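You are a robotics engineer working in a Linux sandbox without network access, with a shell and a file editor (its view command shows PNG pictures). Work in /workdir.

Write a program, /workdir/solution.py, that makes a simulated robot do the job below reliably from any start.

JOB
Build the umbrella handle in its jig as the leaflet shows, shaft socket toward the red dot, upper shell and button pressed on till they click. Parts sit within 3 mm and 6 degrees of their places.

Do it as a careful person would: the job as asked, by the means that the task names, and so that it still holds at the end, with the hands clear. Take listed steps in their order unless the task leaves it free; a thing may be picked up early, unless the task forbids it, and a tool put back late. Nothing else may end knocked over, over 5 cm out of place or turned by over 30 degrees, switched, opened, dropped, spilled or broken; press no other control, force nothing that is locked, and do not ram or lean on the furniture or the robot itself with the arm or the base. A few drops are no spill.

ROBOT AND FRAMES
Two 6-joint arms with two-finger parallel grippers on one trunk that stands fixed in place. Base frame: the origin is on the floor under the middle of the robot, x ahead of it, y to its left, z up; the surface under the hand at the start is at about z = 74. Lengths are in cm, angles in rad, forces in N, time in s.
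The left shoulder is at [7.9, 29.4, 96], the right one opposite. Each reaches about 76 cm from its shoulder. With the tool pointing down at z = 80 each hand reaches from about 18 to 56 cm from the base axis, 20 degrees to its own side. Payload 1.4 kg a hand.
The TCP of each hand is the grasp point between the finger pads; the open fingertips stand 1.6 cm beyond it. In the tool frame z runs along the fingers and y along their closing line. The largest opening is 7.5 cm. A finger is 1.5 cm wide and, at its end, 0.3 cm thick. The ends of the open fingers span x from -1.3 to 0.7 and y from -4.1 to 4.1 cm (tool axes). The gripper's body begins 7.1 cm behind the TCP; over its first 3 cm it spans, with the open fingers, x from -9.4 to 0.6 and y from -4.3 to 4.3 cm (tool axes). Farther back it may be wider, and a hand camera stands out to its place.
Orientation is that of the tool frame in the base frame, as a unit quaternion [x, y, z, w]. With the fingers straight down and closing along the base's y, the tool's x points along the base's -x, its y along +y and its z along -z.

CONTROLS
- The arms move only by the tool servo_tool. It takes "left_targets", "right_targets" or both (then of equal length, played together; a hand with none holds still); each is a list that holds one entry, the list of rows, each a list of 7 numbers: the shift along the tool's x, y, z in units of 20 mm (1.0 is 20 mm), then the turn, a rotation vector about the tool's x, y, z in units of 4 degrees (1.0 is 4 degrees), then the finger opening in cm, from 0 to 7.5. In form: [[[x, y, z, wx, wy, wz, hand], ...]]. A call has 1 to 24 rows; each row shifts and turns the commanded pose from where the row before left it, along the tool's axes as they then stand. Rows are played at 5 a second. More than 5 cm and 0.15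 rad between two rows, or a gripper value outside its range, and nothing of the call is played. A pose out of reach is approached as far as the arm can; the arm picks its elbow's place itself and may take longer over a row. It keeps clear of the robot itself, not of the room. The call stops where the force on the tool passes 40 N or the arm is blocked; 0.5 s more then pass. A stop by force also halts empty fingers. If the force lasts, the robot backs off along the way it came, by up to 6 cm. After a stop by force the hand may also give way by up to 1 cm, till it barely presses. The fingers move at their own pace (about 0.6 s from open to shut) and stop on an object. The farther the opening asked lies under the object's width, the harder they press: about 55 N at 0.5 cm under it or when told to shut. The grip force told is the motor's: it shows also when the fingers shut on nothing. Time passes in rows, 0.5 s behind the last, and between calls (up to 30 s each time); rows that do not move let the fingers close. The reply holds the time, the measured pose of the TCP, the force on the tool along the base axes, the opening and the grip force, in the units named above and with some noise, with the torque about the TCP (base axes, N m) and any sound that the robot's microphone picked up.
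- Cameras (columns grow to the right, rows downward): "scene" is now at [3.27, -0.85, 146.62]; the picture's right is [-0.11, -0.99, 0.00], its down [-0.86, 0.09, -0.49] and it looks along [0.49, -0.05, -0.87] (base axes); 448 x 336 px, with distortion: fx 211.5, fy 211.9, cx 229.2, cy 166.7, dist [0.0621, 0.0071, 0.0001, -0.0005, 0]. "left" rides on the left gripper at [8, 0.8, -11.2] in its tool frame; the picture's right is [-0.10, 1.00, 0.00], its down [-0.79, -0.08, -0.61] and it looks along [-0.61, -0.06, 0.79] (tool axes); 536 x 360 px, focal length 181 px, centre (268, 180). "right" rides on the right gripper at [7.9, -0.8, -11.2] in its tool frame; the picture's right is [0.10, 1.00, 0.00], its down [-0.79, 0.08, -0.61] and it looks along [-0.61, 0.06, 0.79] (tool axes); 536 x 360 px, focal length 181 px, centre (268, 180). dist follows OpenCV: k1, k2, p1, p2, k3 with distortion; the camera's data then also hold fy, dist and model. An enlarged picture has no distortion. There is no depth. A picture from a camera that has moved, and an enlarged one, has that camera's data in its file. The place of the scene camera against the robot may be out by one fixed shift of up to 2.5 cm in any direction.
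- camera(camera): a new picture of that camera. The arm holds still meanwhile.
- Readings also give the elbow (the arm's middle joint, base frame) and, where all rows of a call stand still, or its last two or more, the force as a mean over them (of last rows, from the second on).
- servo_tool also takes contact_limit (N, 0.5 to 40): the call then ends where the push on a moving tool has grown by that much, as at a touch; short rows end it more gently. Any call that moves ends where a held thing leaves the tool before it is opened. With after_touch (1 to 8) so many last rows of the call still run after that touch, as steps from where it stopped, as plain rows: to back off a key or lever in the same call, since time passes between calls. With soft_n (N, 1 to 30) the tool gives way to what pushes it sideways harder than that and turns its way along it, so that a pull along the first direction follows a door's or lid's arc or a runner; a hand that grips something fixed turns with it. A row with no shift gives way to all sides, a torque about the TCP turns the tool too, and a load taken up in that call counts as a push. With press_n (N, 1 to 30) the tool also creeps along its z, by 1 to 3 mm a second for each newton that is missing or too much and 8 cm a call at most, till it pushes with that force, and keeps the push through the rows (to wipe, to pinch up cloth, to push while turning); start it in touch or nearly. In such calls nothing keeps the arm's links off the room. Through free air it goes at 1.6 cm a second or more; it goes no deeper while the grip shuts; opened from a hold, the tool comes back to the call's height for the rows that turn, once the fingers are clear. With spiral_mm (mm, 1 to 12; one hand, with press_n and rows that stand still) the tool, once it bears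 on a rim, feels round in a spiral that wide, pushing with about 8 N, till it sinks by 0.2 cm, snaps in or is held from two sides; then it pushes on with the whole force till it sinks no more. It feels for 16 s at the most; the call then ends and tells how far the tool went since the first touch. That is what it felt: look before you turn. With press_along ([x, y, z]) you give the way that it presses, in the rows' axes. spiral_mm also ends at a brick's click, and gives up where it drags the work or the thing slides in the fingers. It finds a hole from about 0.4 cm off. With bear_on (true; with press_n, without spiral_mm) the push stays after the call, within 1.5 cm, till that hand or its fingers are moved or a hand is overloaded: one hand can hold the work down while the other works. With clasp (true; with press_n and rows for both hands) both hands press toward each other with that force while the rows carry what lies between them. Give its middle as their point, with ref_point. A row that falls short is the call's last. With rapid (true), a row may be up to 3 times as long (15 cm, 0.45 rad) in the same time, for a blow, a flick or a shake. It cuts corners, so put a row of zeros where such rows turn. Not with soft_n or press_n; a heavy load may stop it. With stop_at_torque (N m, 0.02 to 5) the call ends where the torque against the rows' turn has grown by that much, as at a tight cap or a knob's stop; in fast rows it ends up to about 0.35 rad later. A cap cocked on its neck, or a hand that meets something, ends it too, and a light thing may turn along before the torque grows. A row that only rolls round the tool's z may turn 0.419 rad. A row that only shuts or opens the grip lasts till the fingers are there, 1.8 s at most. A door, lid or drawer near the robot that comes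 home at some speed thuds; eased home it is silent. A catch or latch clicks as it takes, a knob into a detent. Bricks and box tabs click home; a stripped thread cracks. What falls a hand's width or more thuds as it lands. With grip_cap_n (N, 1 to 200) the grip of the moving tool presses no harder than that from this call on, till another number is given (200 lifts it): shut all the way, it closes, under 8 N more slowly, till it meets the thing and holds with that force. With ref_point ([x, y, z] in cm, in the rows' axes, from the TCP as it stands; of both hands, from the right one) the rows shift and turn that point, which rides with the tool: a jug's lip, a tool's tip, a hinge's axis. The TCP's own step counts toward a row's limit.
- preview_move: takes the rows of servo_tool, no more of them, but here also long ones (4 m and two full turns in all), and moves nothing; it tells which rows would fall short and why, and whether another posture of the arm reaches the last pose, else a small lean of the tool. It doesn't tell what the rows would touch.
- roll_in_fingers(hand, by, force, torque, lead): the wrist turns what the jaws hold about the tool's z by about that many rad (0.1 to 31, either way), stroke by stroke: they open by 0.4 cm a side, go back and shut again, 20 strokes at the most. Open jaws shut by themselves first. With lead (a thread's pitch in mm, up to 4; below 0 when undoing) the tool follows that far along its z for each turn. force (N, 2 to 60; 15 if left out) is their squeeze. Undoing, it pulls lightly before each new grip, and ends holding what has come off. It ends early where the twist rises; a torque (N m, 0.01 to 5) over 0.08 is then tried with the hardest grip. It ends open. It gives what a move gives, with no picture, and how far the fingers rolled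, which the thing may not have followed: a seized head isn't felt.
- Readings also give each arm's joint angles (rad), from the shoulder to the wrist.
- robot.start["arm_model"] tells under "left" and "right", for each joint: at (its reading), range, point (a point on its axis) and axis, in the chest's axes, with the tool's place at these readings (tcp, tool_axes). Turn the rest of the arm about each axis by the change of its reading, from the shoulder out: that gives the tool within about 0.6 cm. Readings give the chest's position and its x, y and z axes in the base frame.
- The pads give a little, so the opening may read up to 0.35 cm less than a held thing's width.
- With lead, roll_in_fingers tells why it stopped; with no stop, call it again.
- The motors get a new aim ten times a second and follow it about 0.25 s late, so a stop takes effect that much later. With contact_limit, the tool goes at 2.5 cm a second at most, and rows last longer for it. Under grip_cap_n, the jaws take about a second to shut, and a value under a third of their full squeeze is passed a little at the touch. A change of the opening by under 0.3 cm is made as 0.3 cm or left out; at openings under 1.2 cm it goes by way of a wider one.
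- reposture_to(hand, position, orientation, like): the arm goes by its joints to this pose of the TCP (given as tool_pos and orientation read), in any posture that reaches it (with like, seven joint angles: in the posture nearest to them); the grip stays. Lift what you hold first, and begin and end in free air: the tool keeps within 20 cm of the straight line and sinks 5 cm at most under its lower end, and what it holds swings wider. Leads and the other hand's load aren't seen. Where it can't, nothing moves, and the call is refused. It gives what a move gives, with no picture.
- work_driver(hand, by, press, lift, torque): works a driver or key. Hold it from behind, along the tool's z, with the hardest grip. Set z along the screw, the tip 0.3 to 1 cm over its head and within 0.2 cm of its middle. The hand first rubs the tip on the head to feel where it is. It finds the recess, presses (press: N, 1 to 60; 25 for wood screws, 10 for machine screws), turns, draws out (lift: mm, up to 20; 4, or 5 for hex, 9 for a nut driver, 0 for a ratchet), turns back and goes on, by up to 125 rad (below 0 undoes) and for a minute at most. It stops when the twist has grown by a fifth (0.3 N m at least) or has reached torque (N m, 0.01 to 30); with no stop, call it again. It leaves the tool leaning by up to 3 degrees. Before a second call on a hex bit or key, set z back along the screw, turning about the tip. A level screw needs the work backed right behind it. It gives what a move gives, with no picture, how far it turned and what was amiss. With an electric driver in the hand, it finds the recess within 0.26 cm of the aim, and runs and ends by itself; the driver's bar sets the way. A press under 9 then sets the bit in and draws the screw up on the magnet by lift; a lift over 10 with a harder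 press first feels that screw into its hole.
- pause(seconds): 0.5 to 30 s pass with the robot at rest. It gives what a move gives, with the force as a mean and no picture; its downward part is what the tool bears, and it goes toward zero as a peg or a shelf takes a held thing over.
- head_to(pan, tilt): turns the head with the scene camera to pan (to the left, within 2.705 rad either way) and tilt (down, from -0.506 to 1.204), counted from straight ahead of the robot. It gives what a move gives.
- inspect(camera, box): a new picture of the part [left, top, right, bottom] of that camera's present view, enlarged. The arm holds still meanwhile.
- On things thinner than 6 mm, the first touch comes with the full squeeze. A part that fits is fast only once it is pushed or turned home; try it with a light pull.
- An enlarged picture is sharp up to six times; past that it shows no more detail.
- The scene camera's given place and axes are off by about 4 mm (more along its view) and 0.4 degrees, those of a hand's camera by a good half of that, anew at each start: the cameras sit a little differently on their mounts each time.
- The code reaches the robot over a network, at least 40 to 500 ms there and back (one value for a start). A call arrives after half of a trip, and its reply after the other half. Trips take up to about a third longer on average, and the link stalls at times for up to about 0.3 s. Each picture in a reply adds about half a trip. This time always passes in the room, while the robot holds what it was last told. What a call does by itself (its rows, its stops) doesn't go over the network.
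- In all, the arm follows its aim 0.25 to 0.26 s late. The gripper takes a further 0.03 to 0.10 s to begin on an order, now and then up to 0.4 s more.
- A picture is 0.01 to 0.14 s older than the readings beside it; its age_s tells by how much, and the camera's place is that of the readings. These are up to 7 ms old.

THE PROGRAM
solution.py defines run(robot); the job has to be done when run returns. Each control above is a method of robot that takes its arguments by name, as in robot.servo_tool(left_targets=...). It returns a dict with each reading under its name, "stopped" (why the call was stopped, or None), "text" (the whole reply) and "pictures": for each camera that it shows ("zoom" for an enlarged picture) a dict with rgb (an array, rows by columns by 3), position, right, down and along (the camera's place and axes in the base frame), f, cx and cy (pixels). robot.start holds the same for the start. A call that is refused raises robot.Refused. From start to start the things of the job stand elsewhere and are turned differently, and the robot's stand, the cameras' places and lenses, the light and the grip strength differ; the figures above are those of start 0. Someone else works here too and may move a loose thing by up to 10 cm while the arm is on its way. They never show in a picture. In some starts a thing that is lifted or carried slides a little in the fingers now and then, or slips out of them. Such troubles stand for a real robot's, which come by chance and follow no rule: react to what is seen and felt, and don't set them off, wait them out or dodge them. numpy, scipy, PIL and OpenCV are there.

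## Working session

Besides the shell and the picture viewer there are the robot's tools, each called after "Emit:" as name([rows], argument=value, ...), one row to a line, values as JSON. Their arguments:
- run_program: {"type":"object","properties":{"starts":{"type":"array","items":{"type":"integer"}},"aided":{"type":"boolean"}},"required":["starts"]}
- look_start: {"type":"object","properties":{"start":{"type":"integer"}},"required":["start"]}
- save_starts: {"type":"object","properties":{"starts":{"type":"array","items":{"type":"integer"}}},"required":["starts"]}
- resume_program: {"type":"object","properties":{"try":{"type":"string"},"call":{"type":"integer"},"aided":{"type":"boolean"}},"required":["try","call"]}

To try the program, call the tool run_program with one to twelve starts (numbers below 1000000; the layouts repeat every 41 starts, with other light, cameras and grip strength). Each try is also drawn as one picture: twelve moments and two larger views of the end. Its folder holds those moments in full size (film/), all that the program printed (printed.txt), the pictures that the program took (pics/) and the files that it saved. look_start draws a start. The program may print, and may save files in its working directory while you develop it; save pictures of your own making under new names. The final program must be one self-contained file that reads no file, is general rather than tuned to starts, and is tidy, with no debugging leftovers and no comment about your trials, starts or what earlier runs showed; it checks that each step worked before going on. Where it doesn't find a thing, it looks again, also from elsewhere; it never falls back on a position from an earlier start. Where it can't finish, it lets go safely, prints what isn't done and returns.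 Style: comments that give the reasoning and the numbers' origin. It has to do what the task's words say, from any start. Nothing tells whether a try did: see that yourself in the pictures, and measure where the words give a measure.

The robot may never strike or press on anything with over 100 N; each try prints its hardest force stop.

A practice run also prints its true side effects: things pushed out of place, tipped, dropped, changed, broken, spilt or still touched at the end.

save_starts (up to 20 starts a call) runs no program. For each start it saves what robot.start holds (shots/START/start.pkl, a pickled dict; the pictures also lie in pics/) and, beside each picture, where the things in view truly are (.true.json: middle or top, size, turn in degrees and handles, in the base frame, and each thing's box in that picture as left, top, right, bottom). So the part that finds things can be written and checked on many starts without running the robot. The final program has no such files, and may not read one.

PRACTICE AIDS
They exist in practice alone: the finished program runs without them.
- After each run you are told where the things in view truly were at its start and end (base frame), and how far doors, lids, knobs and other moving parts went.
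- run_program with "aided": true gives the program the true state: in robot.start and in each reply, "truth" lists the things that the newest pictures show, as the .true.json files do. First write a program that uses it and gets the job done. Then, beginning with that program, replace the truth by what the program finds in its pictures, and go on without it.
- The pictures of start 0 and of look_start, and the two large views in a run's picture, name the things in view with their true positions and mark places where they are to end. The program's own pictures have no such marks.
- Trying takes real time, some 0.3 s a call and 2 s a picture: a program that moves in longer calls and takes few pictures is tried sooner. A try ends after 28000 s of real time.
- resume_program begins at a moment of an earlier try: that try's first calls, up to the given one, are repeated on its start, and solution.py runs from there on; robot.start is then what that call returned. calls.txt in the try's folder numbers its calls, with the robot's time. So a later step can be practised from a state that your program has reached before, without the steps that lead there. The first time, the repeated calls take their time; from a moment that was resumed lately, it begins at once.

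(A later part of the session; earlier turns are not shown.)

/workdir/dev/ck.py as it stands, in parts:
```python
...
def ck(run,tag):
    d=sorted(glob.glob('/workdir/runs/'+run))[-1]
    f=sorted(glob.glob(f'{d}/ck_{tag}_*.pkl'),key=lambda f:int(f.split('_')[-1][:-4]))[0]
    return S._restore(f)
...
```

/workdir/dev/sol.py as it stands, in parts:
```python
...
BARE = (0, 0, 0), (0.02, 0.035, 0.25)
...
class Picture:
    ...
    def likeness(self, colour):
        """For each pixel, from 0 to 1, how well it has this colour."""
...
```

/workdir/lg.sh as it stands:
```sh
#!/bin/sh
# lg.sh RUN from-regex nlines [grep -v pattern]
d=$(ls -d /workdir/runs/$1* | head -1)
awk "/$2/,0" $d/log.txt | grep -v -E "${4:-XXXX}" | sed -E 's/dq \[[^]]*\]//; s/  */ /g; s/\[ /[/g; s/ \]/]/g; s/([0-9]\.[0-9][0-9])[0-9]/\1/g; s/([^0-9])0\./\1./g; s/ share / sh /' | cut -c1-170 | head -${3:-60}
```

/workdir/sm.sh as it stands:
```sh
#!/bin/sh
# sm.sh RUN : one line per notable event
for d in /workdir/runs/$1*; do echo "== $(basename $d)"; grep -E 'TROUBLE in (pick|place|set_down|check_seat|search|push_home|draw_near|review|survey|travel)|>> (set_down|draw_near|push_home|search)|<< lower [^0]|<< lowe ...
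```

Emit:
run_program(starts=[42,43,46,59,60,62,63,64,65,67])

```text
start 42: the program ran to its end; ended at 1151 s after 638 calls; force stops 0; side effects: none; picture: runs/039_start42/film.png
truly, at the start (base frame, cm): blue lower shell middle [39.1, -4.7, 75.2], turned 174.0 degrees; cream shaft socket middle [38.0, 8.9, 75.0], turned 22.0 degrees; white catch middle [44.3, -17.9, 74.5], turned 17.0 degrees; yellow lock block middle [52.4, -12.6, 74.8], turned -56.0 degrees; black strap eye middle [31.4, 6.6, 74.5], turned 139.0 degrees; blue upper shell middle [54.1, -21.6, 75.0], turned 130.0 degrees; red button middle [66.2, -19.0, 74.6], turned 34.0 degrees; leaflet middle [66.4, 12.4, 87.3], turned -43.0 degrees; blue parts box middle [66.5, -33.9, 76.0], turned -41.0 degrees; yellow parts box middle [73.5, -26.9, 76.0], turned -48.0 degrees
truly, at the end (base frame, cm): blue lower shell middle [51.3, 3.9, 76.2], turned -46.0 degrees; cream shaft socket middle [53.9, 1.2, 76.4], turned -45.0 degrees; white catch middle [51.4, 3.8, 76.8], turned -46.0 degrees; yellow lock block middle [49.6, 5.7, 76.2], turned -46.0 degrees; black strap eye middle [47.7, 7.5, 75.9], turned -46.0 degrees; blue upper shell middle [51.3, 3.9, 77.4], turned -45.0 degrees; red button middle [51.1, 4.1, 78.6], turned 39.0 degrees
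truly, parts that move: small brown carton left bottom flap turns from 90 (shut) to 0 (open) degrees: 0 at the start, 0 to 0 on the way, 0 at the end; small brown carton front bottom flap turns from 90 (shut) to 0 (open) degrees: 0 at the start, 0 to 0 on the way, 0 at the end; small brown carton left wall turns from 90 (shut) to 0 (open) degrees: 2 at the start, 2 to 2 on the way, 2 at the end; small brown carton left top flap turns from 90 (shut) to 0 (open) degrees: 0 at the start, 0 to 0 on the way, 0 at the end
The handle is built.
calls 638 clock 1150 real 1566 cpu 124

start 43: the program ran to its end; ended at 2641 s after 1062 calls; force stops 1, the hardest at 44 N; side effects: none; picture: runs/039_start43/film.png
truly, at the start (base frame, cm): blue lower shell middle [33.1, 6.6, 75.2], turned 48.0 degrees; cream shaft socket middle [42.5, -4.3, 75.0], turned -16.0 degrees; white catch middle [42.3, 3.4, 74.5], turned 40.0 degrees; yellow lock block middle [50.2, -10.7, 74.8], turned -32.0 degrees; black strap eye middle [40.4, 13.1, 74.5], turned 140.0 degrees; blue upper shell middle [58.4, -23.3, 75.0], turned 138.0 degrees; red button middle [54.2, -8.1, 74.6], turned 32.0 degrees; blue parts box middle [66.5, -33.9, 76.0], turned -41.0 degrees; yellow parts box middle [73.5, -26.9, 76.0], turned -48.0 degrees
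truly, at the end (base frame, cm): blue lower shell middle [51.3, 3.9, 76.2], turned -45.0 degrees; cream shaft socket middle [54.1, 1.2, 76.4], turned -45.0 degrees; white catch middle [51.5, 3.8, 76.8], turned -47.0 degrees; black strap eye middle [47.8, 7.5, 75.9], turned -44.0 degrees; blue upper shell middle [44.1, -7.7, 75.0], turned -125.0 degrees
truly, parts that move: light switch rocker turns from -7 (shut) to 7 (open) degrees: 7 at the start, 7 to 7 on the way, 7 at the end; small brown carton left bottom flap turns from 90 (shut) to 0 (open) degrees: 0 at the start, 0 to 0 on the way, 0 at the end; small brown carton left wall turns from 90 (shut) to 0 (open) degrees: 2 at the start, 2 to 2 on the way, 2 at the end; small brown carton left top flap turns from 90 (shut) to 0 (open) degrees: 0 at the start, 0 to 0 on the way, 0 at the end; small brown carton front top flap turns from 90 (shut) to 0 (open) degrees: 0 at the start, 0 to 0 on the way, 0 at the end; small brown carton front bottom flap turns from 90 (shut) to 0 (open) degrees: 0 at the start, 0 to 0 on the way, 0 at the end
lock block: the lower shell does not show in its place
lock block: the jig does not show in its place
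lock block: the lock block is not where it was
lock block: the lock block is not where it was
lock block: the lock block is not where it was
lock block: the lock block is not where it was
catch: the catch is not where it was
catch: the left arm was stopped: stopped in row 2 (left hand): the force on the tool passed its limit at 44 N (the readings are from after the stop); the commanded pose is now the measured one
catch: the catch is not where it was
catch: the catch is not where it was
catch: the fingers did not close on the catch
catch: the catch is not where it was
catch: the catch is not where it was
catch: the catch is not where it was
upper shell: the upper shell is not where it was
upper shell: the upper shell lies the other way round
upper shell: the upper shell is not where it was
upper shell: the upper shell is not where it was
upper shell: the upper shell is not where it was
upper shell: the upper shell is not where it was
upper shell: the upper shell is not where it was
upper shell: the upper shell is not where it was
upper shell: the upper shell is not where it was
upper shell: the left arm does not reach there
upper shell: the left arm does not reach there
upper shell: the left arm does not reach there
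upper shell: the left arm does not reach there
upper shell: the left arm does not reach there
Giving up: the upper shell would not go into its place
Not in place: upper shell, button
calls 1062 clock 2641 real 3524 cpu 482

start 46: the program ran to its end; ended at 1057 s after 619 calls; force stops 0; side effects: none; picture: runs/039_start46/film.png
truly, at the start (base frame, cm): blue lower shell middle [27.2, 8.5, 75.2], turned 47.0 degrees; cream shaft socket middle [42.8, 22.5, 75.0], turned 38.0 degrees; white catch middle [37.3, -6.2, 74.5], turned -54.0 degrees; yellow lock block middle [64.5, 0.9, 74.8], turned 29.0 degrees; black strap eye middle [38.2, 2.3, 74.5], turned -40.0 degrees; blue upper shell middle [51.4, -7.7, 75.0], turned 103.0 degrees; red button middle [29.0, 18.2, 74.6], turned 170.0 degrees; blue parts box middle [62.9, -30.4, 76.0], turned -41.0 degrees; yellow parts box middle [70.0, -23.3, 76.0], turned -48.0 degrees; leaflet middle [67.7, 20.1, 87.3], turned -44.0 degrees
truly, at the end (base frame, cm): blue lower shell middle [47.8, 7.5, 76.2], turned -45.0 degrees; cream shaft socket middle [50.4, 4.8, 76.4], turned -45.0 degrees; white catch middle [47.9, 7.3, 76.8], turned -46.0 degrees; yellow lock block middle [46.0, 9.2, 76.2], turned 134.0 degrees; black strap eye middle [44.2, 10.9, 75.9], turned -45.0 degrees; blue upper shell middle [47.8, 7.5, 77.4], turned -45.0 degrees; red button middle [47.6, 7.7, 78.6], turned -125.0 degrees
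truly, parts that move: small brown carton left bottom flap turns from 90 (shut) to 0 (open) degrees: 0 at the start, 0 to 0 on the way, 0 at the end; small brown carton left wall turns from 90 (shut) to 0 (open) degrees: 2 at the start, 2 to 2 on the way, 2 at the end; small brown carton left top flap turns from 90 (shut) to 0 (open) degrees: 0 at the start, 0 to 0 on the way, 0 at the end
lower shell: the lower shell is not where it was
The handle is built.
calls 619 clock 1057 real 1462 cpu 125

start 59: the program ran to its end; ended at 959 s after 576 calls; force stops 0; side effects: none; picture: runs/039_start59/film.png
truly, at the start (base frame, cm): blue lower shell middle [41.7, 18.9, 75.2], turned 23.0 degrees; cream shaft socket middle [38.9, 7.5, 75.0], turned 62.0 degrees; white catch middle [72.8, -9.0, 74.5], turned 39.0 degrees; yellow lock block middle [24.8, 0.1, 74.8], turned 159.0 degrees; black strap eye middle [37.5, -0.9, 74.5], turned -42.0 degrees; blue upper shell middle [56.0, -11.0, 75.0], turned -115.0 degrees; red button middle [51.0, 15.0, 74.6], turned 40.0 degrees
truly, at the end (base frame, cm): blue lower shell middle [51.3, 3.9, 76.2], turned -45.0 degrees; cream shaft socket middle [54.0, 1.3, 76.4], turned -45.0 degrees; yellow lock block middle [49.6, 5.7, 76.2], turned -45.0 degrees; black strap eye middle [47.7, 7.5, 75.9], turned -45.0 degrees; blue upper shell middle [51.3, 3.9, 77.4], turned -45.0 degrees; red button middle [51.1, 4.1, 78.6], turned 16.0 degrees
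truly, parts that move: light switch rocker turns from -7 (shut) to 7 (open) degrees: 7 at the start, 7 to 7 on the way, 7 at the end; small brown carton left bottom flap turns from 90 (shut) to 0 (open) degrees: 0 at the start, 0 to 0 on the way, 0 at the end; small brown carton front bottom flap turns from 90 (shut) to 0 (open) degrees: 0 at the start, 0 to 0 on the way, 0 at the end; small brown carton left wall turns from 90 (shut) to 0 (open) degrees: 2 at the start, 2 to 2 on the way, 2 at the end; small brown carton left top flap turns from 90 (shut) to 0 (open) degrees: 0 at the start, 0 to 0 on the way, 0 at the end; small brown carton front top flap turns from 90 (shut) to 0 (open) degrees: 0 at the start, 0 to 0 on the way, 0 at the end
The handle is built.
calls 576 clock 959 real 1368 cpu 111

start 60: the program ran to its end; ended at 917 s after 614 calls; force stops 0; side effects: none; picture: runs/039_start60/film.png
truly, at the start (base frame, cm): blue lower shell middle [51.9, 20.9, 75.2], turned 0.0 degrees; cream shaft socket middle [41.3, 23.0, 75.0], turned -30.0 degrees; white catch middle [49.6, -8.0, 74.5], turned 104.0 degrees; yellow lock block middle [34.9, 14.5, 74.8], turned 50.0 degrees; black strap eye middle [43.5, -5.9, 74.5], turned 40.0 degrees; blue upper shell middle [54.7, -16.0, 75.0], turned 74.0 degrees; red button middle [47.1, 13.5, 74.6], turned -89.0 degrees; small brown carton left bottom flap middle [39.0, -51.5, 74.9], turned to 0.0 degrees (shut 90.0, open 0.0); blue parts box middle [38.0, -31.0, 76.0], turned -86.0 degrees; small brown carton front bottom flap middle [38.6, -55.0, 74.2], turned to 0.0 degrees (shut 90.0, open 0.0); small brown carton left wall middle [48.0, -51.5, 74.9], turned to 2.0 degrees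 (shut 90.0, open 0.0); yellow parts box middle [48.0, -31.0, 76.0], turned -93.0 degrees; small brown carton middle [48.0, -55.0, 74.2], turned -90.0 degrees; small brown carton back bottom flap middle [38.6, -72.0, 75.2], turned to 0.0 degrees (shut 90.0, open 0.0); small brown carton left top flap middle [57.0, -51.5, 74.9], turned to 0.0 degrees (shut 90.0, open 0.0); green parts box middle [58.0, -31.0, 76.0], turned -88.0 degrees
truly, at the end (base frame, cm): blue lower shell middle [54.0, 6.5, 76.2], turned -90.0 degrees; cream shaft socket middle [54.0, 2.7, 76.4], turned -90.0 degrees; white catch middle [54.0, 6.2, 76.8], turned -88.0 degrees; yellow lock block middle [53.9, 9.0, 76.2], turned 90.0 degrees; black strap eye middle [54.0, 11.5, 75.9], turned -91.0 degrees; blue upper shell middle [54.0, 6.5, 77.4], turned -90.0 degrees; red button middle [54.0, 6.8, 78.6], turned -53.0 degrees; small brown carton left bottom flap middle [39.0, -51.5, 74.9], turned to 0.0 degrees (shut 90.0, open 0.0); small brown carton front bottom flap middle [38.6, -55.0, 74.2], turned to 0.0 degrees (shut 90.0, open 0.0); blue parts box middle [38.0, -31.0, 76.0], turned -86.0 degrees; small brown carton back bottom flap middle [38.6, -72.0, 75.2], turned to 0.0 degrees (shut 90.0, open 0.0); small brown carton left wall middle [48.0, -51.5, 74.9], turned to 2.0 degrees (shut 90.0, open 0.0); small brown carton middle [48.0, -55.0, 74.2], turned -90.0 degrees
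truly, parts that move: small brown carton left bottom flap turns from 90 (shut) to 0 (open) degrees: 0 at the start, 0 to 0 on the way, 0 at the end; small brown carton front bottom flap turns from 90 (shut) to 0 (open) degrees: 0 at the start, 0 to 0 on the way, 0 at the end; small brown carton left wall turns from 90 (shut) to 0 (open) degrees: 2 at the start, 2 to 2 on the way, 2 at the end; small brown carton back bottom flap turns from 90 (shut) to 0 (open) degrees: 0 at the start, 0 to 0 on the way, 0 at the end; small brown carton left top flap turns from 90 (shut) to 0 (open) degrees: 0 at the start, 0 to 0 on the way, 0 at the end; small brown carton front top flap turns from 90 (shut) to 0 (open) degrees: 0 at the start, 0 to 0 on the way, 0 at the end
upper shell: the upper shell is not where it was
The handle is built.
calls 614 clock 917 real 1384 cpu 133

start 62: the program ran to its end; ended at 799 s after 509 calls; force stops 0; side effects: none; picture: runs/039_start62/film.png
truly, at the start (base frame, cm): blue lower shell middle [54.8, -2.4, 75.2], turned -18.0 degrees; cream shaft socket middle [37.7, -3.4, 75.0], turned -130.0 degrees; white catch middle [59.7, 2.7, 74.5], turned 48.0 degrees; yellow lock block middle [30.1, 23.3, 74.8], turned -32.0 degrees; black strap eye middle [55.2, 9.5, 74.5], turned -131.0 degrees; blue upper shell middle [37.7, 4.4, 75.0], turned -138.0 degrees; red button middle [24.9, 12.4, 74.6], turned -48.0 degrees; leaflet middle [63.5, 21.7, 87.3], turned -41.0 degrees; blue parts box middle [59.4, -26.9, 76.0], turned -41.0 degrees
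truly, at the end (base frame, cm): blue lower shell middle [44.2, 11.0, 76.2], turned -45.0 degrees; cream shaft socket middle [46.9, 8.4, 76.4], turned -45.0 degrees; yellow lock block middle [42.5, 12.8, 76.2], turned -45.0 degrees; black strap eye middle [40.7, 14.5, 75.9], turned -45.0 degrees; blue upper shell middle [44.2, 11.0, 77.4], turned -45.0 degrees; red button middle [44.0, 11.2, 78.6], turned -13.0 degrees
truly, parts that move: small brown carton left bottom flap turns from 90 (shut) to 0 (open) degrees: 0 at the start, 0 to 0 on the way, 0 at the end; small brown carton front bottom flap turns from 90 (shut) to 0 (open) degrees: 0 at the start, 0 to 0 on the way, 0 at the end; small brown carton left wall turns from 90 (shut) to 0 (open) degrees: 2 at the start, 2 to 2 on the way, 2 at the end; small brown carton left top flap turns from 90 (shut) to 0 (open) degrees: 0 at the start, 0 to 0 on the way, 0 at the end
The handle is built.
calls 509 clock 799 real 1196 cpu 106

start 63: the program ran to its end; ended at 939 s after 587 calls; force stops 0; side effects: none; picture: runs/039_start63/film.png
truly, at the start (base frame, cm): blue lower shell middle [59.9, 13.0, 75.2], turned 119.0 degrees; cream shaft socket middle [35.7, 23.3, 75.0], turned 76.0 degrees; steel spring middle [39.7, 27.8, 74.4], turned 166.0 degrees; white catch middle [24.7, 12.5, 74.5], turned 5.0 degrees; yellow lock block middle [26.0, 7.4, 74.8], turned -143.0 degrees; black strap eye middle [33.7, 11.8, 74.5], turned 132.0 degrees; blue upper shell middle [60.9, -5.7, 75.0], turned -98.0 degrees; red button middle [36.3, 0.7, 74.6], turned -159.0 degrees; leaflet middle [65.6, 29.3, 87.3], turned -45.0 degrees; light switch rocker middle [52.0, 59.1, 124.3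], turned to 7.0 degrees (shut -7.0, open 7.0); blue parts box middle [62.9, -23.3, 76.0], turned -41.0 degrees
truly, at the end (base frame, cm): blue lower shell middle [47.7, 14.5, 76.2], turned -45.0 degrees; cream shaft socket middle [50.3, 11.9, 76.4], turned -45.0 degrees; white catch middle [47.8, 14.4, 76.8], turned -45.0 degrees; yellow lock block middle [45.9, 16.2, 76.2], turned -45.0 degrees; black strap eye middle [44.2, 18.0, 75.9], turned -45.0 degrees; blue upper shell middle [47.7, 14.5, 77.4], turned -45.0 degrees; red button middle [47.4, 14.7, 78.6], turned -130.0 degrees; light switch rocker middle [52.0, 59.1, 124.3], turned to 7.0 degrees (shut -7.0, open 7.0)
truly, parts that move: light switch rocker turns from -7 (shut) to 7 (open) degrees: 7 at the start, 7 to 7 on the way, 7 at the end; small brown carton left bottom flap turns from 90 (shut) to 0 (open) degrees: 0 at the start, 0 to 0 on the way, 0 at the end; small brown carton left wall turns from 90 (shut) to 0 (open) degrees: 2 at the start, 2 to 2 on the way, 2 at the end; small brown carton front bottom flap turns from 90 (shut) to 0 (open) degrees: 0 at the start, 0 to 0 on the way, 0 at the end; small brown carton left top flap turns from 90 (shut) to 0 (open) degrees: 0 at the start, 0 to 0 on the way, 0 at the end
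catch: the catch sits too badly in the fingers
The handle is built.
calls 587 clock 938 real 1364 cpu 119

start 64: the program ran to its end; ended at 592 s after 197 calls; force stops 0; side effects: none; picture: runs/039_start64/film.png
truly, at the start (base frame, cm): blue lower shell middle [40.0, 24.5, 75.2], turned -118.0 degrees; cream shaft socket middle [35.8, 12.5, 75.0], turned -48.0 degrees; steel spring middle [44.0, -11.4, 74.4], turned -109.0 degrees; white catch middle [41.1, 3.5, 74.5], turned 99.0 degrees; yellow lock block middle [60.7, -2.3, 74.8], turned 108.0 degrees; black strap eye middle [46.2, 1.7, 74.5], turned -57.0 degrees; blue upper shell middle [49.1, -4.4, 75.0], turned -144.0 degrees; red button middle [52.2, 20.4, 74.6], turned 121.0 degrees; leaflet middle [66.6, 25.3, 87.3], turned -45.0 degrees; blue parts box middle [66.5, -26.9, 76.0], turned -41.0 degrees
truly, at the end (base frame, cm): blue lower shell middle [40.0, 24.5, 75.2], turned -118.0 degrees; cream shaft socket middle [35.8, 12.5, 75.0], turned -48.0 degrees; steel spring middle [44.0, -11.4, 74.4], turned -109.0 degrees; white catch middle [41.1, 3.5, 74.5], turned 99.0 degrees; yellow lock block middle [60.7, -2.3, 74.8], turned 108.0 degrees; black strap eye middle [46.2, 1.7, 74.5], turned -57.0 degrees; blue upper shell middle [49.1, -4.4, 75.0], turned -144.0 degrees; red button middle [52.2, 20.4, 74.6], turned 121.0 degrees; leaflet middle [66.6, 25.3, 87.3], turned -45.0 degrees
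truly, parts that move: light switch rocker turns from -7 (shut) to 7 (open) degrees: 7 at the start, 7 to 7 on the way, 7 at the end; small brown carton left bottom flap turns from 90 (shut) to 0 (open) degrees: 0 at the start, 0 to 0 on the way, 0 at the end; small brown carton front bottom flap turns from 90 (shut) to 0 (open) degrees: 0 at the start, 0 to 0 on the way, 0 at the end; small brown carton left wall turns from 90 (shut) to 0 (open) degrees: 2 at the start, 2 to 2 on the way, 2 at the end
EXC ValueError('need at least one array to concatenate')
calls 197 clock 591 real 963 cpu 301

start 65: the program ran to its end; ended at 1072 s after 661 calls; force stops 0; side effects: none; picture: runs/039_start65/film.png
truly, at the start (base frame, cm): blue lower shell middle [44.1, -12.1, 75.2], turned -127.0 degrees; cream shaft socket middle [42.9, 8.1, 75.0], turned -153.0 degrees; white catch middle [57.6, -30.0, 74.5], turned -117.0 degrees; yellow lock block middle [37.0, -4.4, 74.8], turned -49.0 degrees; black strap eye middle [39.7, -0.2, 74.5], turned -139.0 degrees; blue upper shell middle [49.0, -19.9, 75.0], turned -152.0 degrees; red button middle [63.5, -26.2, 74.6], turned 65.0 degrees; leaflet middle [67.7, 12.0, 87.3], turned -47.0 degrees; blue parts box middle [66.5, -41.0, 76.0], turned -41.0 degrees
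truly, at the end (base frame, cm): blue lower shell middle [51.2, -3.2, 76.2], turned -45.0 degrees; cream shaft socket middle [53.9, -5.8, 76.4], turned -45.0 degrees; white catch middle [51.3, -3.3, 76.8], turned -44.0 degrees; yellow lock block middle [49.5, -1.4, 76.2], turned -45.0 degrees; black strap eye middle [47.7, 0.3, 75.9], turned -45.0 degrees; blue upper shell middle [51.2, -3.2, 77.4], turned -45.0 degrees; red button middle [51.0, -3.0, 78.6], turned 59.0 degrees
truly, parts that move: light switch rocker turns from -7 (shut) to 7 (open) degrees: 7 at the start, 7 to 7 on the way, 7 at the end; small brown carton left bottom flap turns from 90 (shut) to 0 (open) degrees: 0 at the start, 0 to 0 on the way, 0 at the end; small brown carton left top flap turns from 90 (shut) to 0 (open) degrees: 0 at the start, 0 to 0 on the way, 0 at the end; small brown carton left wall turns from 90 (shut) to 0 (open) degrees: 2 at the start, 2 to 2 on the way, 2 at the end; small brown carton front bottom flap turns from 90 (shut) to 0 (open) degrees: 0 at the start, 0 to 0 on the way, 0 at the end
strap eye: the strap eye is not where it was
The handle is built.
calls 661 clock 1072 real 1562 cpu 139

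start 67: the program ran to its end; ended at 852 s after 573 calls; force stops 0; side effects: none; picture: runs/039_start67/film.png
truly, at the start (base frame, cm): blue lower shell middle [37.4, 9.9, 75.2], turned 141.0 degrees; cream shaft socket middle [47.6, -3.9, 75.0], turned -45.0 degrees; white catch middle [52.3, -16.6, 74.5], turned -42.0 degrees; yellow lock block middle [63.6, -9.8, 74.8], turned -122.0 degrees; black strap eye middle [28.1, 7.5, 74.5], turned -162.0 degrees; blue upper shell middle [58.2, 0.0, 75.0], turned 54.0 degrees; red button middle [52.4, -10.5, 74.6], turned 51.0 degrees; leaflet middle [67.1, 24.7, 87.3], turned -40.0 degrees
truly, at the end (base frame, cm): blue lower shell middle [47.8, 14.5, 76.2], turned -45.0 degrees; cream shaft socket middle [50.5, 11.8, 76.4], turned -45.0 degrees; white catch middle [47.9, 14.4, 76.8], turned -48.0 degrees; black strap eye middle [44.3, 18.0, 75.9], turned -45.0 degrees; blue upper shell middle [47.8, 14.5, 77.4], turned -45.0 degrees; red button middle [47.6, 14.7, 78.6], turned 60.0 degrees
truly, parts that move: small brown carton left bottom flap turns from 90 (shut) to 0 (open) degrees: 0 at the start, 0 to 0 on the way, 0 at the end; small brown carton front bottom flap turns from 90 (shut) to 0 (open) degrees: 0 at the start, 0 to 0 on the way, 0 at the end; small brown carton left wall turns from 90 (shut) to 0 (open) degrees: 2 at the start, 2 to 2 on the way, 2 at the end; small brown carton left top flap turns from 90 (shut) to 0 (open) degrees: 0 at the start, 0 to 0 on the way, 0 at the end; small brown carton front top flap turns from 90 (shut) to 0 (open) degrees: 0 at the start, 0 to 0 on the way, 0 at the end
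The handle is built.
calls 573 clock 852 real 1255 cpu 115
```

```bash
cd /workdir; grep -v ' gl \| grip ' runs/039_start64/log.txt | cut -c1-170 | head -90; tail -22 runs/039_start64/log.txt
```

```text
[   0     0.0] >> build 
[   0     0.0] >> survey 
[   0     0.0] >> calibrate left
[   6     6.1] << calibrate True
[   6     6.1] >> calibrate right
[  12    13.7] << calibrate True
[  16    33.7] >> take_overview 
[  28    33.7] >> find scene jig
[  28    33.7] << find False
[  29    42.1]     head_to right {'pan': 0.472, 'tilt': 0.894}   [] pos [14.44, -51.42, 100.84] F [0.4, -0.3, 0.7] gap 7.5 0.1
[  29    42.1] >> take_overview 
[  41    42.1] >> find scene jig
[  41    42.1] << find True
[  41    42.1] #001 scene leaflet      ok  sup 1.00 col 0.22 share 1.00 chi   1.2 d 93 off [-2.919  1.912 -0.336] [-0.2 -0.2 -0.3] 
[  41    42.1] >> find scene lower shell
[  41    42.1] << find True
[  41    42.1] >> find scene upper shell
[  41    42.1] << find True
[  41    42.1] >> find scene button
[  41    42.1] << find True
[  41    42.1] >> find scene strap eye
[  41    42.1] << find False
[  41    42.1] >> find scene lock block
[  41    42.1] << find True
[  41    42.1] >> find scene catch
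[  41    42.1] << find False
[  41    42.1] >> find scene shaft socket
[  41    42.1] << find False
[  41    42.1] >> find scene spring
[  41    42.1] << find False
[  41    42.1] >> travel left [47.9 10.6 93.4]
[  44    70.8] #002 left  jig          ok  sup 0.94 col 0.26 share 0.99 chi   2.6 d 26 off [0.101 0.948 0.5  ] [ 1.7 -0.7 -2.4] 
[  44    70.8] >> travel left [50.   8.2 88.8]
[  46    76.5] #003 left  jig          ok  sup 0.92 col 0.28 share 1.00 chi   2.1 d 22 off [-0.205  0.075 -0.197] [-0.1 -0.4  0.1] 
[  46    76.5] >> travel left [50.1 14.1 86.8]
[  49    84.9] #004 left  jig          ok  sup 0.78 col 0.27 share 0.97 chi   0.7 d 20 off [-0.111 -0.077 -0.169] [ 0.  -0.  -0.1] 
[  51    95.1] >> travel right [49.5  0.7 90.6]
[  54   105.9] #005 right jig          ok  sup 0.94 col 0.78 share 0.92 chi   1.5 d 26 off [-0.545  0.098 -0.434] [ 0.3 -1.3  2.3] 
[  54   105.9] >> travel right [47.6  5.4 87.4]
[  57   116.7] #006 right jig          ok  sup 0.98 col 0.80 share 0.87 chi   5.1 d 22 off [0.017 0.299 0.052] [0.2 1.2 0.9] 
[  57   116.7] >> travel right [46.4  8.4 85.8]
[  60   127.8] #007 right jig          ok  sup 0.97 col 0.80 share 0.82 chi   2.3 d 21 off [ 0.412 -0.04   0.151] [-0.4 -0.4 -0.2] 
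[  60   127.8] >> search shaft socket
[  63   141.9] >> take_overview 
[  75   141.9] >> find scene shaft socket
[  75   141.9] << find False
[  75   141.9] >> scan shaft socket
[  75   141.9] >> travel right [48.1  8.9 86.4]
[  79   159.0] >> find right shaft socket
[  79   159.0] << find False
[  80   159.0] #008 right jig          ok  sup 0.98 col 0.67 share 1.00 chi   0.7 d 21 off [0.11  0.161 0.159] [ 0.2 -0.1 -0. ] 
[  81   159.0] >> find_on_jig right shaft socket
[  81   159.0] << find_on_jig False
[  81   159.0] << scan False
[  81   159.0] >> scan shaft socket
[  81   159.0] >> travel right [45.9  8.9 85.5]
[  84   189.6] >> find right shaft socket
[  84   189.6] << find False
[  85   189.6] #009 right jig          ok  sup 0.98 col 0.85 share 0.86 chi   0.6 d 21 off [ 0.191 -0.043  0.044] [-0.  -0.  -0.2] 
[  86   189.6] >> find_on_jig right shaft socket
[  86   189.6] << find_on_jig False
[  86   189.6] << scan False
[  86   189.6] >> scan shaft socket
[  86   189.6] >> travel right [47.6  7.4 85.8]
[  89   223.7] >> find right shaft socket
[  89   223.7] << find False
[  90   223.7] #010 right jig          ok  sup 0.98 col 0.86 share 0.88 chi   0.8 d 21 off [0.133 0.006 0.094] [ 0.   0.1 -0.1] 
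[  91   223.7] >> find_on_jig right shaft socket
[  91   223.7] << find_on_jig False
[  91   223.7] << scan False
[  91   223.7] >> scan shaft socket
[  91   223.7] >> travel right [51.2  3.3 82.7]
[  94   257.0] >> find right shaft socket
[  94   257.0] << find False
[  95   257.0] #011 right jig          ok  sup 0.99 col 0.77 share 0.71 chi   1.3 d 17 off [ 0.256  0.075 -0.113] [-0.1  0.  -0.3] 
[  96   257.0] >> find_on_jig right shaft socket
[  96   257.0] << find_on_jig False
[  96   257.0] << scan False
[  96   257.0] >> scan shaft socket
[  99   292.1] >> travel left [54.8 14.7 86.4]
[ 103   304.9] >> find left shaft socket
[ 103   304.9] << find False
[ 104   304.9] #012 left  jig          ok  sup 0.74 col 0.29 share 0.92 chi   1.5 d 20 off [ 0.054 -0.255 -0.137] [-0.   0.1 -0.2] 
[ 105   304.9] >> find_on_jig left shaft socket
[ 105   304.9] << find_on_jig False
[ 105   304.9] << scan False
[ 105   304.9] << search False
[ 105   304.9] >> search strap eye
[ 108   340.0] >> take_overview 
[ 120   340.0] >> find scene strap eye
  File "solution.py", line 2457, in g
    try: r = f(*a, **k)
             ~^^^^^^^^^
  File "solution.py", line 2331, in install
    if self.has_clicked(step) or self.advance(step):
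                                 ~~~~~~~~~~~~^^^^^^
  File "solution.py", line 2271, in advance
    hold, onward = self.planner.plan(step)
                   ~~~~~~~~~~~~~~~~~^^^^^^
  File "solution.py", line 2457, in g
    try: r = f(*a, **k)
             ~^^^^^^^^^
  File "solution.py", line 1853, in plan
    cost = hold.cost + STOP_COST + self.best_stop(step, hold, hold.hand, onward)[0]
                                   ~~~~~~~~~~~~~~^^^^^^^^^^^^^^^^^^^^^^^^^^^^^^^
  File "solution.py", line 1778, in best_stop
    spots = np.vstack([shift(*places[i], room.level) @ turns for i in chosen])
    return _nx.concatenate(arrs, 0, dtype=dtype, casting=casting)
           ~~~~~~~~~~~~~~~^^^^^^^^^^^^^^^^^^^^^^^^^^^^^^^^^^^^^^^
ValueError: need at least one array to concatenate
```

```bash
cd /workdir; ./sm.sh 039_start43 | cut -c1-900
```

```text
== 039_start43
37 |0|;79 lower 0.49;81 sweep False 0.08
86 |1|
132 |2|;147 set_down strap eye left
220 |3|;243 place the lower shell does not show in its place;246 set_down lock block right;261 lower 0.39;281 check_seat the jig does not show in its place;281 review the jig does not show in its place;294 check_seat False
294 |0|;294 search lower shell;327 pick the lock block is not where it was;329 search lock block;340 pick the lock block is not where it was;342 search lock block;363 set_down lock block right;377 lower 0.96;390 pick the lock block is not where it was;392 search lock block;401 pick the lock block is not where it was;403 search lock block;424 set_down lock block left;438 lower 0.83
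489 |4|;528 lower 0.33;557 lower 0.46;584 lower 1.22
622 |5|;627 pick the catch is not where it was;629 search catch;650 servo_tool left {} STOP stopped in row 2 (left hand): the force on the tool passed its limit at 44 N (the ;650 pick the left arm was stopped: stopped in row 2 (left hand): the force on the tool passed its limit at 44 ;661 pick the catch is not where it was;663 search catch;677 pick the catch is not where it was;679 search catch;702 pick the fingers did not close on the catch;714 pick the catch is not where it was;716 search catch;726 pick the catch is not where it was;728 search catch;774 pick the catch is not where it was;776 search catch;818 set_down catch left;833 lower 0.28
887 |6|;908 pick the upper shell is not where it was;910 search upper shell;917 pick the upper shell lies the other way round;937 set_down upper shell right;954 lower 0.47;967 pick the upper shell is not where it was;969 search upper shell;981 pick the upper shell is not where it was;983 search upper shell;995 pick the upper shell is not where it was;997 search upper shell;1008 pick the upper shell is not where it was;1010 search upper shell;1022 pick the upper shell is not where it was;1024 search upper shell;1037 pick the upper shell is not where it was;1039 search upper shell;1051 pick the upper shell is not where it was;1053 search upper shell;1057 travel the left arm does not reach there;1057 pick the left arm does not reach there;1059 travel the left arm does not reach there;1059 pick the left arm does not reach there;1059 travel the left arm does not reach there;1059 pick the left
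```

```bash
cd /workdir; cat dev/ck.py; ls runs/039_start64 runs/039_start64/pics | head -30; cd dev; rm -f ../tmp/a.png; python - <<'P'
from ck import *
job=ck('039_start64',0); room=job.room
print(room.scene.table, room.free.max(), room.inland.max())
pic=room.overview
im=np.uint8(np.clip(pic.colours*room.scene.table-4,0,255))[:,:,::-1]
b=np.uint8(255*pic.likeness(BARE)); 
print(im.shape)
cv2.imwrite('/workdir/tmp/a.png',cv2.resize(np.vstack([im,np.dstack([b]*3)]),None,fx=0.7,fy=0.7,interpolation=cv2.INTER_AREA))
P
```

```text
import sys, os, glob, importlib.util
os.chdir('/workdir/tmp'); sys.path.insert(0,'/workdir')
import solution as S
from solution import *
import numpy as np, cv2
class Dummy:
    class Refused(Exception): pass
S._S['proxy']=Dummy()
def ck(run,tag):
    d=sorted(glob.glob('/workdir/runs/'+run))[-1]
    f=sorted(glob.glob(f'{d}/ck_{tag}_*.pkl'),key=lambda f:int(f.split('_')[-1][:-4]))[0]
    return S._restore(f)
def chart(job,path='/workdir/tmp/a.png',marks=()):
    room=job.room; view=TableView(room.overview,room.scene.pose,room.level)
    im=np.dstack([view.lay_out(room.overview.colours[...,i],0) for i in (2,1,0)]); im=np.uint8(np.clip(im*np.array([.82,1,1.05])*170,0,255))
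    def outline(m,c):
        cs,_=cv2.findContours(np.uint8(m),cv2.RETR_LIST,cv2.CHAIN_APPROX_NONE); cv2.drawContours(im,cs,-1,c,1)
    outline(room.free>0,(0,255,0)); outline(room.clutter<=0,(0,0,255)); outline(room.inland>0,(255,255,0))
    for t in room.things.values():
        if t.seen: outline(TableView.distance_to(t.part,t.pose)<=0,(255,0,255))
    im=im[::-1,::-1][:,120:680]
    return np.ascontiguousarray(im)
runs/039_start64:
calls.txt
ck_0_197.pkl
film
film.png
log.txt
ov
pics
printed.txt
solution.py

runs/039_start64/pics:
000_left.json
000_left.png
000_right.json
000_right.png
000_scene.json
000_scene.png
002_zoom.json
002_zoom.png
004_zoom.json
004_zoom.png
007_zoom.json
007_zoom.png
009_zoom.json
009_zoom.png
012_zoom.json
012_zoom.png
014_zoom.json
014_zoom.png
[172.154 160.794 150.582] 4.036279 0.8
(1139, 1237, 3)
```

View /workdir/tmp/a.png

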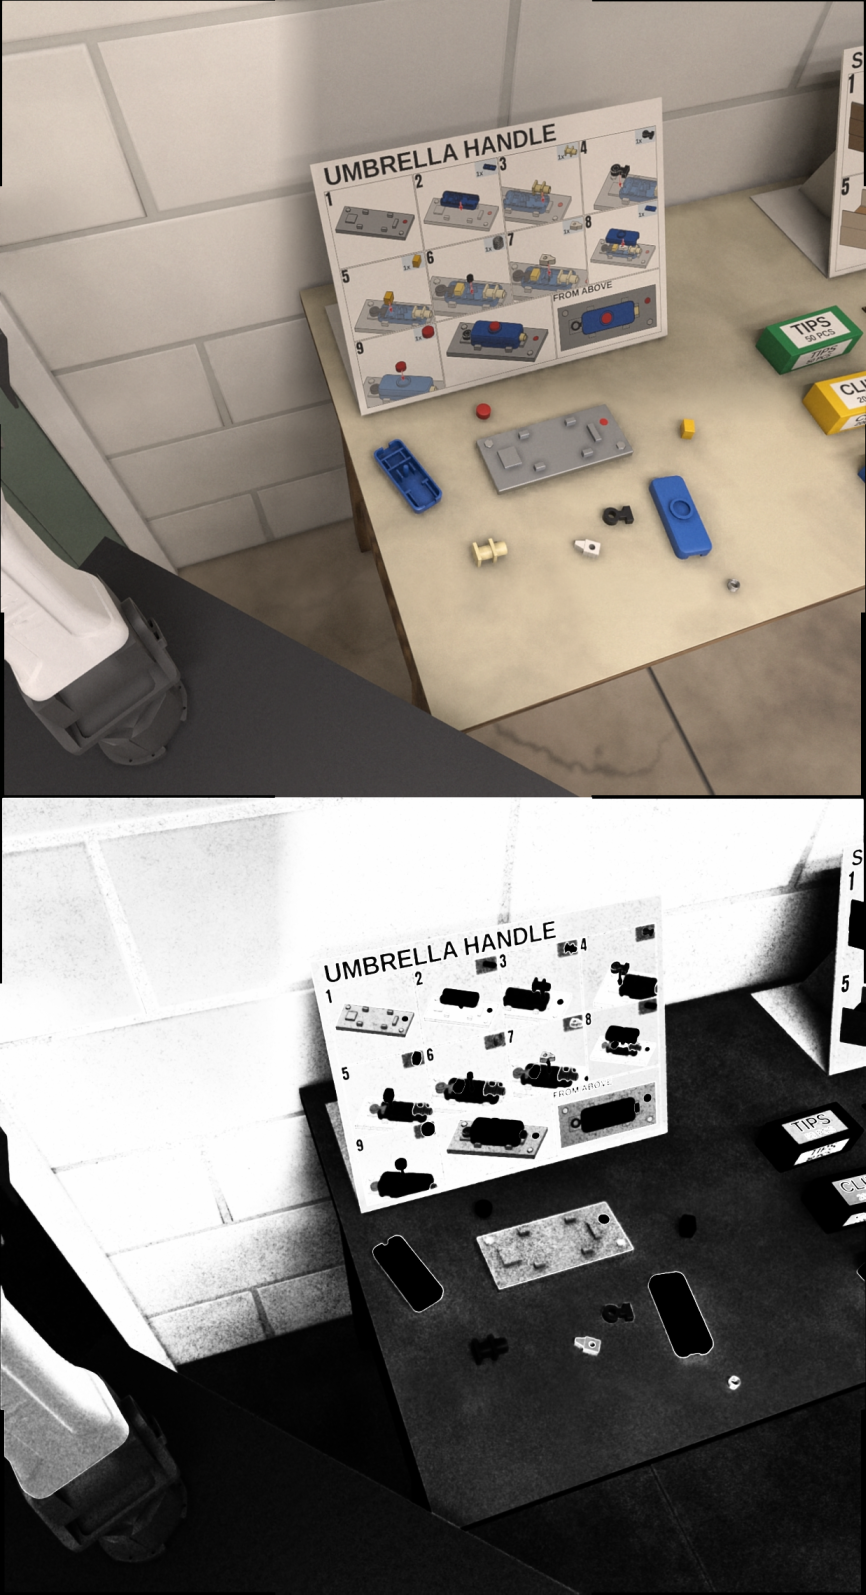

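```bash
cd /workdir; ./lg.sh 039_start43 'CHECKPOINT 3' 95 'servo_tool|grip' | cut -c1-150
```

```text
[220 427.9] CHECKPOINT 3 220
[220 427.9] >> install lock block
[220 427.9] >> has_clicked lock block
[220 427.9] >> plan lock block
[222 441.8] >> travel right [49.3 -11.1 80.5]
[226 455.6] #105 right lock block ok sup .76 col .91 sh 1.00 chi 12.2 d 15 off [-4.59 2.36 -.29] [-.4 .8 -4.2] 
[226 455.6] >> is_reversed right lock block
[226 455.6] << is_reversed False
[227 463.4] gl r [49.2 -11.12 78.66] r-a [-.29 .09 .16] F [-2.33, -.29, .15] gap 2.58 
[228 463.4] #106 right lock block ok sup 1.00 col .99 sh 1.00 chi 15.2 d 16 off [-.24 -.03 .27] [-1.4 -2.8 .4] 
[229 466.8] gl r [49.69 -11.04 76.9] r-a [-.07 .05 .18] F [-1.43, -.13, .73] gap 2.58 
[230 466.8] #107 right lock block ok sup 1.00 col .93 sh 1.00 chi .6 d 15 off [.00 -.04 .04] [-.1 -.1 .1] 
[231 469.5] gl r [49.67 -11.08 76.51] r-a [-.18 .04 .1] F [-1.33, .04, .56] gap 2.58 
[232 469.5] #108 right lock block ok sup 1.00 col .88 sh 1.00 chi .5 d 15 off [.00 -.02 .02] [-.1 -.1 .] 
[234 473.8] gl r [49.59 -10.96 76.59] r-a [-.22 -.02 -.34] F None gap 1.08 
[235 476.0] gl r [49.56 -10.94 77.91] r-a [-.25 .01 -.51] F [-.41, .11, -.7] gap 1.08 
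[236 476.0] #109 right lock block ok sup 1.00 col .92 sh .67 chi .4 d 15 off [. -.03 .05] [-. .4 -.4] 
[236 476.0] >> place lock block right
[236 476.0] >> travel right [48.7 5.5 80.2]
[240 491.1] #110 right lock block ok sup 1.00 col .90 sh .67 chi .1 d 15 off [-.00 -.01 -.00] [.1 .1 .1] 
[241 491.1] #111 right jig BAD sup .33 col .22 sh .77 chi 4.4 d 16 off [-.72 .05 .26] [.3 .2 .7] 
[242 491.1] #112 right lower shell BAD sup .26 col .33 sh .34 chi 16.1 d 16 off [-.99 -.90 -1.1] [-1.6 .3 .5] 
[243 491.1] #113 right lower shell BAD sup .27 col .38 sh .75 chi 16.4 d 16 off [-1.68 .11 .15] [.4 .5 .2] 
[243 491.1] #114 right lock block ok sup 1.00 col .90 sh .67 chi .1 d 15 off [. -.00 -.00] [-.1 -.1 .] 
[243 491.1] watch rel [-.00 .16 2.75] [-.5 .7 -179.9]
[243 491.1] << TROUBLE in place the lower shell does not show in its place
[243 491.1] >> recover lock block
[244 497.9] gl r [48.83 5.56 80.58] r-a [.04 .1 .33] F [-1.75, -1.41, -.04] gap 1.08 rel [-.01 .18 2.76] [-.7 .7 -179.7]
[245 499.1] gl r [49.09 5.78 81.15] r-a [.1 .07 .16] F None gap 1.08 rel [.00 .53 3.33] [-.7 1.1 -179.9]
[246 501.8] gl r [48.86 5.57 82.89] r-a [-.16 -.11 -.59] F [-.32, -.13, -.87] gap 1.08 rel [-.01 .20 5.07] [-.7 -. -179.8]
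[246 501.8] >> set_down lock block right
[246 501.8] >> travel right [43.6 -2.5 78.3]
[249 511.6] #115 right lock block ok sup 1.00 col .91 sh .67 chi .1 d 15 off [.00 .02 .01] [-. . -.1] 
[250 514.9] gl r [43.74 -2.27 77.63] r-a [.12 .16 .37] F [-.23, .2, .92] gap 1.08 
[251 516.5] gl r [43.57 -2.47 77.19] r-a [-.03 .08 .14] F [-.59, -.07, -.22] gap 1.08 
[252 518.1] gl r [43.57 -2.47 77.18] r-a [-.07 .07 .13] F [.06, .26, -.02] gap 1.08 
[253 519.7] gl r [43.57 -2.48 77.18] r-a [-.12 .04 .13] F [-1.53, -.77, .53] gap 1.08 
[254 521.3] gl r [43.58 -2.48 77.18] r-a [-.16 .02 .13] F [-.62, -.3, .27] gap 1.08 
[255 523.0] gl r [43.62 -2.48 77.02] r-a [-.16 -.01 .19] F [-1.62, -.51, .51] gap 1.08 
[256 524.6] gl r [43.86 -2.23 76.97] r-a [.08 .18 .35] F [-.02, .39, .45] gap 1.08 
[257 526.2] gl r [43.73 -2.41 76.78] r-a [.06 .15 .16] F [-.38, -.21, .11] gap 1.08 
[258 527.8] gl r [43.71 -2.39 76.74] r-a [.09 .19 .34] F [.55, .37, .51] gap 1.08 
[259 529.5] gl r [43.71 -2.44 76.59] r-a [.12 .17 .41] F [-.41, .15, 2.19] gap 1.08 
[260 531.1] gl r [43.76 -2.34 76.58] r-a [.22 .26 .62] F [.55, .36, .72] gap 1.08 
[261 532.7] gl r [43.78 -2.37 76.56] r-a [.3 .29 .82] F [1.04, .35, 4.29] gap 1.08 
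[261 532.7] << lower .39
[261 532.7] >> let_go right
[263 535.7] gl r [43.76 -2.28 76.73] r-a [-.08 -.01 -.24] F None gap 2.49 
[264 538.3] gl r [43.63 -2.35 79.49] r-a [-.21 -.06 -.44] F [-.17, -.28, -1.04] gap 2.49 
[265 538.3] #116 right lock block ok sup 1.00 col .99 sh 1.00 chi .5 d 17 off [.1 -.05 .13] [-.2 -.1 .2] 
[265 538.3] >> has_clicked lock block
[265 538.3] >> review 
[265 538.3] >> travel right [52.4 -2.2 81.6]
[268 550.2] >> check_seat lower shell right
[269 550.2] #117 right jig BAD sup .25 col .29 sh .57 chi 7.4 d 16 off [-.89 .21 .27] [.4 .1 1.7] 
[270 550.2] #118 right jig BAD sup .24 col .39 sh .45 chi .9 d 17 off [-.12 .26 .13] [.3 -.1 .1] 
[271 550.2] #119 right jig BAD sup .26 col .29 sh .57 chi 6.8 d 16 off [-.92 .20 .34] [.5 .1 1.6] 
[271 550.2] watch rel [.01 .01 -.06] [.3 .1 -.1]
[271 550.2] >> travel right [46.8 6.9 82.9]
[274 564.0] #120 right jig BAD sup .42 col .36 sh .69 chi 6.6 d 17 off [-.52 .35 .27] [-.7 -.9 3.8] 
[275 564.0] #121 right jig BAD sup .22 col .38 sh .52 chi 5.3 d 17 off [-.53 .40 .42] [.1 -.6 2.7] 
[276 564.0] #122 right jig BAD sup .43 col .37 sh .70 chi 6.3 d 17 off [-.60 .35 .30] [-.8 -.9 4.] 
[276 564.0] watch rel [.01 .01 -.06] [.3 .1 -.1]
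[276 564.0] >> travel right [49.7 .3 83.4]
[279 578.0] #123 right jig BAD sup .31 col .39 sh .53 chi 7.6 d 16 off [-1.09 .10 -.08] [-.5 -.9 3.] 
[280 578.0] #124 right jig BAD sup .24 col .40 sh .39 chi 3.2 d 17 off [-.38 .09 -.06] [.3 -.3 3.2] 
[281 578.0] #125 right jig BAD sup .30 col .37 sh .52 chi 3.7 d 16 off [-.84 -.05 -.16] [-.1 -.6 2.2] 
[281 578.0] watch rel [.01 .01 -.06] [.3 .1 -.1]
[281 578.0] << TROUBLE in check_seat the jig does not show in its place
[281 578.0] << TROUBLE in review the jig does not show in its place
[281 578.0] >> recover lock block
[281 578.0] >> has_clicked lock block
[281 578.0] >> review 
[281 578.0] >> travel right [52.4 -2.2 81.6]
[282 589.1] >> check_seat lower shell right
[283 589.1] #126 right jig BAD sup .44 col .43 sh .54 chi 12.0 d 16 off [-1.01 .34 -.06] [-.2 -1.9 5.7] 
[284 589.1] #127 right jig BAD sup .27 col .39 sh .43 chi 8.0 d 16 off [-1.01 .25 .17] [.3 .2 4.5] 
[285 589.1] #128 right jig BAD sup .48 col .44 sh .58 chi 11.4 d 16 off [-1.07 .34 -.08] [-.5 -2.3 6.] 
[285 589.1] watch rel [.01 .01 -.06] [.3 .1 -.1]
[285 589.1] >> travel right [46.8 6.9 82.9]
[288 604.2] #129 right jig ok sup .66 col .36 sh .71 chi 11.2 d 17 off [-.74 .55 .32] [-1.8 -3.3 6.3] 
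[289 604.2] #130 right jig ok sup .52 col .42 sh .48 chi .9 d 17 off [-.00 .05 -.02] [.3 .1 -.] 
[289 604.2] watch rel [.01 .01 -.07] [.3 .1 -.2]
[289 604.2] #131 right lower shell BAD sup .32 col .41 sh .80 chi .2 d 17 off [-.01 .00 .06] [-.3 .1 .4] 
[289 604.2] #132 right lower shell BAD sup .35 col .36 sh .76 chi 6.3 d 17 off [-.59 -.04 .04] [1.8 -5.7 -6.8] 
[289 604.2] >> travel right [49.8 .6 83.5]
[292 618.1] #133 right jig BAD sup .54 col .52 sh .50 chi .8 d 17 off [-.24 -.02 -.11] [-.1 .1 .1] 
[293 618.1] #134 right jig BAD sup .50 col .64 sh .37 chi 1.8 d 17 off [-.24 .04 -.24] [. .5 .4] 
[294 618.1] #135 right jig BAD sup .53 col .51 sh .52 chi .9 d 17 off [-.25 -.04 -.06] [-.1 .7 .7] 
[294 618.1] watch rel [. . .] [. . .]
[294 618.1] << check_seat False
[294 618.1] CHECKPOINT 0 294
[294 618.1] >> install lower shell
[294 618.1] >> has_clicked lower shell
[294 618.1] >> search lower shell
```

```bash
cd /workdir; grep -v ' gl \| grip \|servo_tool' runs/039_start43/log.txt | head -48 | cut -c1-150; awk '/CHECKPOINT 3/{exit} /#[0-9]+ right/' runs/039_start43/log.txt | cut -c1-150 | head -30
```

```text
[   0     0.0] >> build 
[   0     0.0] >> survey 
[   0     0.0] >> calibrate left
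[   6     8.9] << calibrate True
[   6     8.9] >> calibrate right
[  12    18.5] << calibrate True
[  17    42.4] >> take_overview 
[  29    42.4] >> find scene jig
[  29    42.4] << find True
[  29    42.4] #001 scene leaflet      ok  sup 1.00 col 1.00 share 0.70 chi   1.7 d 93 off [ 2.367  3.657 -0.202] [-0.2 -0.1 -0.6] 
[  29    42.4] >> find scene lower shell
[  29    42.4] << find True
[  29    42.4] >> find scene upper shell
[  29    42.4] << find True
[  29    42.4] >> find scene button
[  29    42.4] << find True
[  29    42.4] >> find scene strap eye
[  29    42.4] << find True
[  29    42.4] >> find scene lock block
[  29    42.4] << find True
[  29    42.4] >> find scene catch
[  29    42.4] << find True
[  29    42.4] >> find scene shaft socket
[  29    42.4] << find True
[  29    42.4] >> find scene spring
[  29    42.4] << find True
[  29    42.4] >> travel left [45.9  5.1 93.2]
[  32    80.2] #002 left  jig          ok  sup 0.80 col 0.73 share 1.00 chi   1.7 d 28 off [1.791 0.55  0.374] [-0.6 -2.2  1. ] 
[  32    80.2] >> travel left [49.   6.2 88.7]
[  34    86.9] #003 left  jig          ok  sup 0.82 col 0.68 share 0.97 chi   3.2 d 22 off [ 0.1    0.138 -0.031] [-0.7  0.6  0.2] 
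[  34    86.9] >> travel left [47.8  1.6 86.7]
[  37    96.7] #004 left  jig          ok  sup 0.93 col 0.90 share 1.00 chi   3.9 d 21 off [0.365 0.116 0.11 ] [-0.4 -0.5 -0.2] 
[  37    96.7] CHECKPOINT 0 37
[  37    96.7] >> install lower shell
[  37    96.7] >> has_clicked lower shell
[  37    96.7] >> plan lower shell
[  37    96.7] >> travel left [32.3  6.5 80.1]
[  40   105.4] #005 left  lower shell  ok  sup 0.85 col 0.80 share 1.00 chi   1.1 d 18 off [-0.036  0.263 -0.183] [ 0.3 -0.3 -0.3] 
[  40   105.4] >> is_reversed left lower shell
[  41   105.4]    way lower shell 0.82
[  41   105.4]    way lower shell 0.59
[  41   105.4] << is_reversed False
[  43   110.0] #006 left  lower shell  ok  sup 0.86 col 0.77 share 1.00 chi   1.5 d 17 off [-0.085 -0.043  0.007] [-0.  -0.1 -0.1] 
[  45   113.4] #007 left  lower shell  ok  sup 0.79 col 0.70 share 1.00 chi   0.4 d 16 off [-0.004  0.014  0.01 ] [-0.  -0.1  0. ] 
[  47   116.1] #008 left  lower shell  ok  sup 0.79 col 0.65 share 1.00 chi   0.6 d 15 off [-0.023 -0.002 -0.019] [ 0. -0. -0.] 
[  51   122.8] #009 left  lower shell  ok  sup 0.81 col 0.58 share 0.95 chi   1.2 d 15 off [ 0.037 -0.007  0.073] [-0.2 -0.3  0. ] 
[  51   122.8] >> place lower shell left
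[  51   122.8] >> travel left [50.4  4.1 79.5]
```

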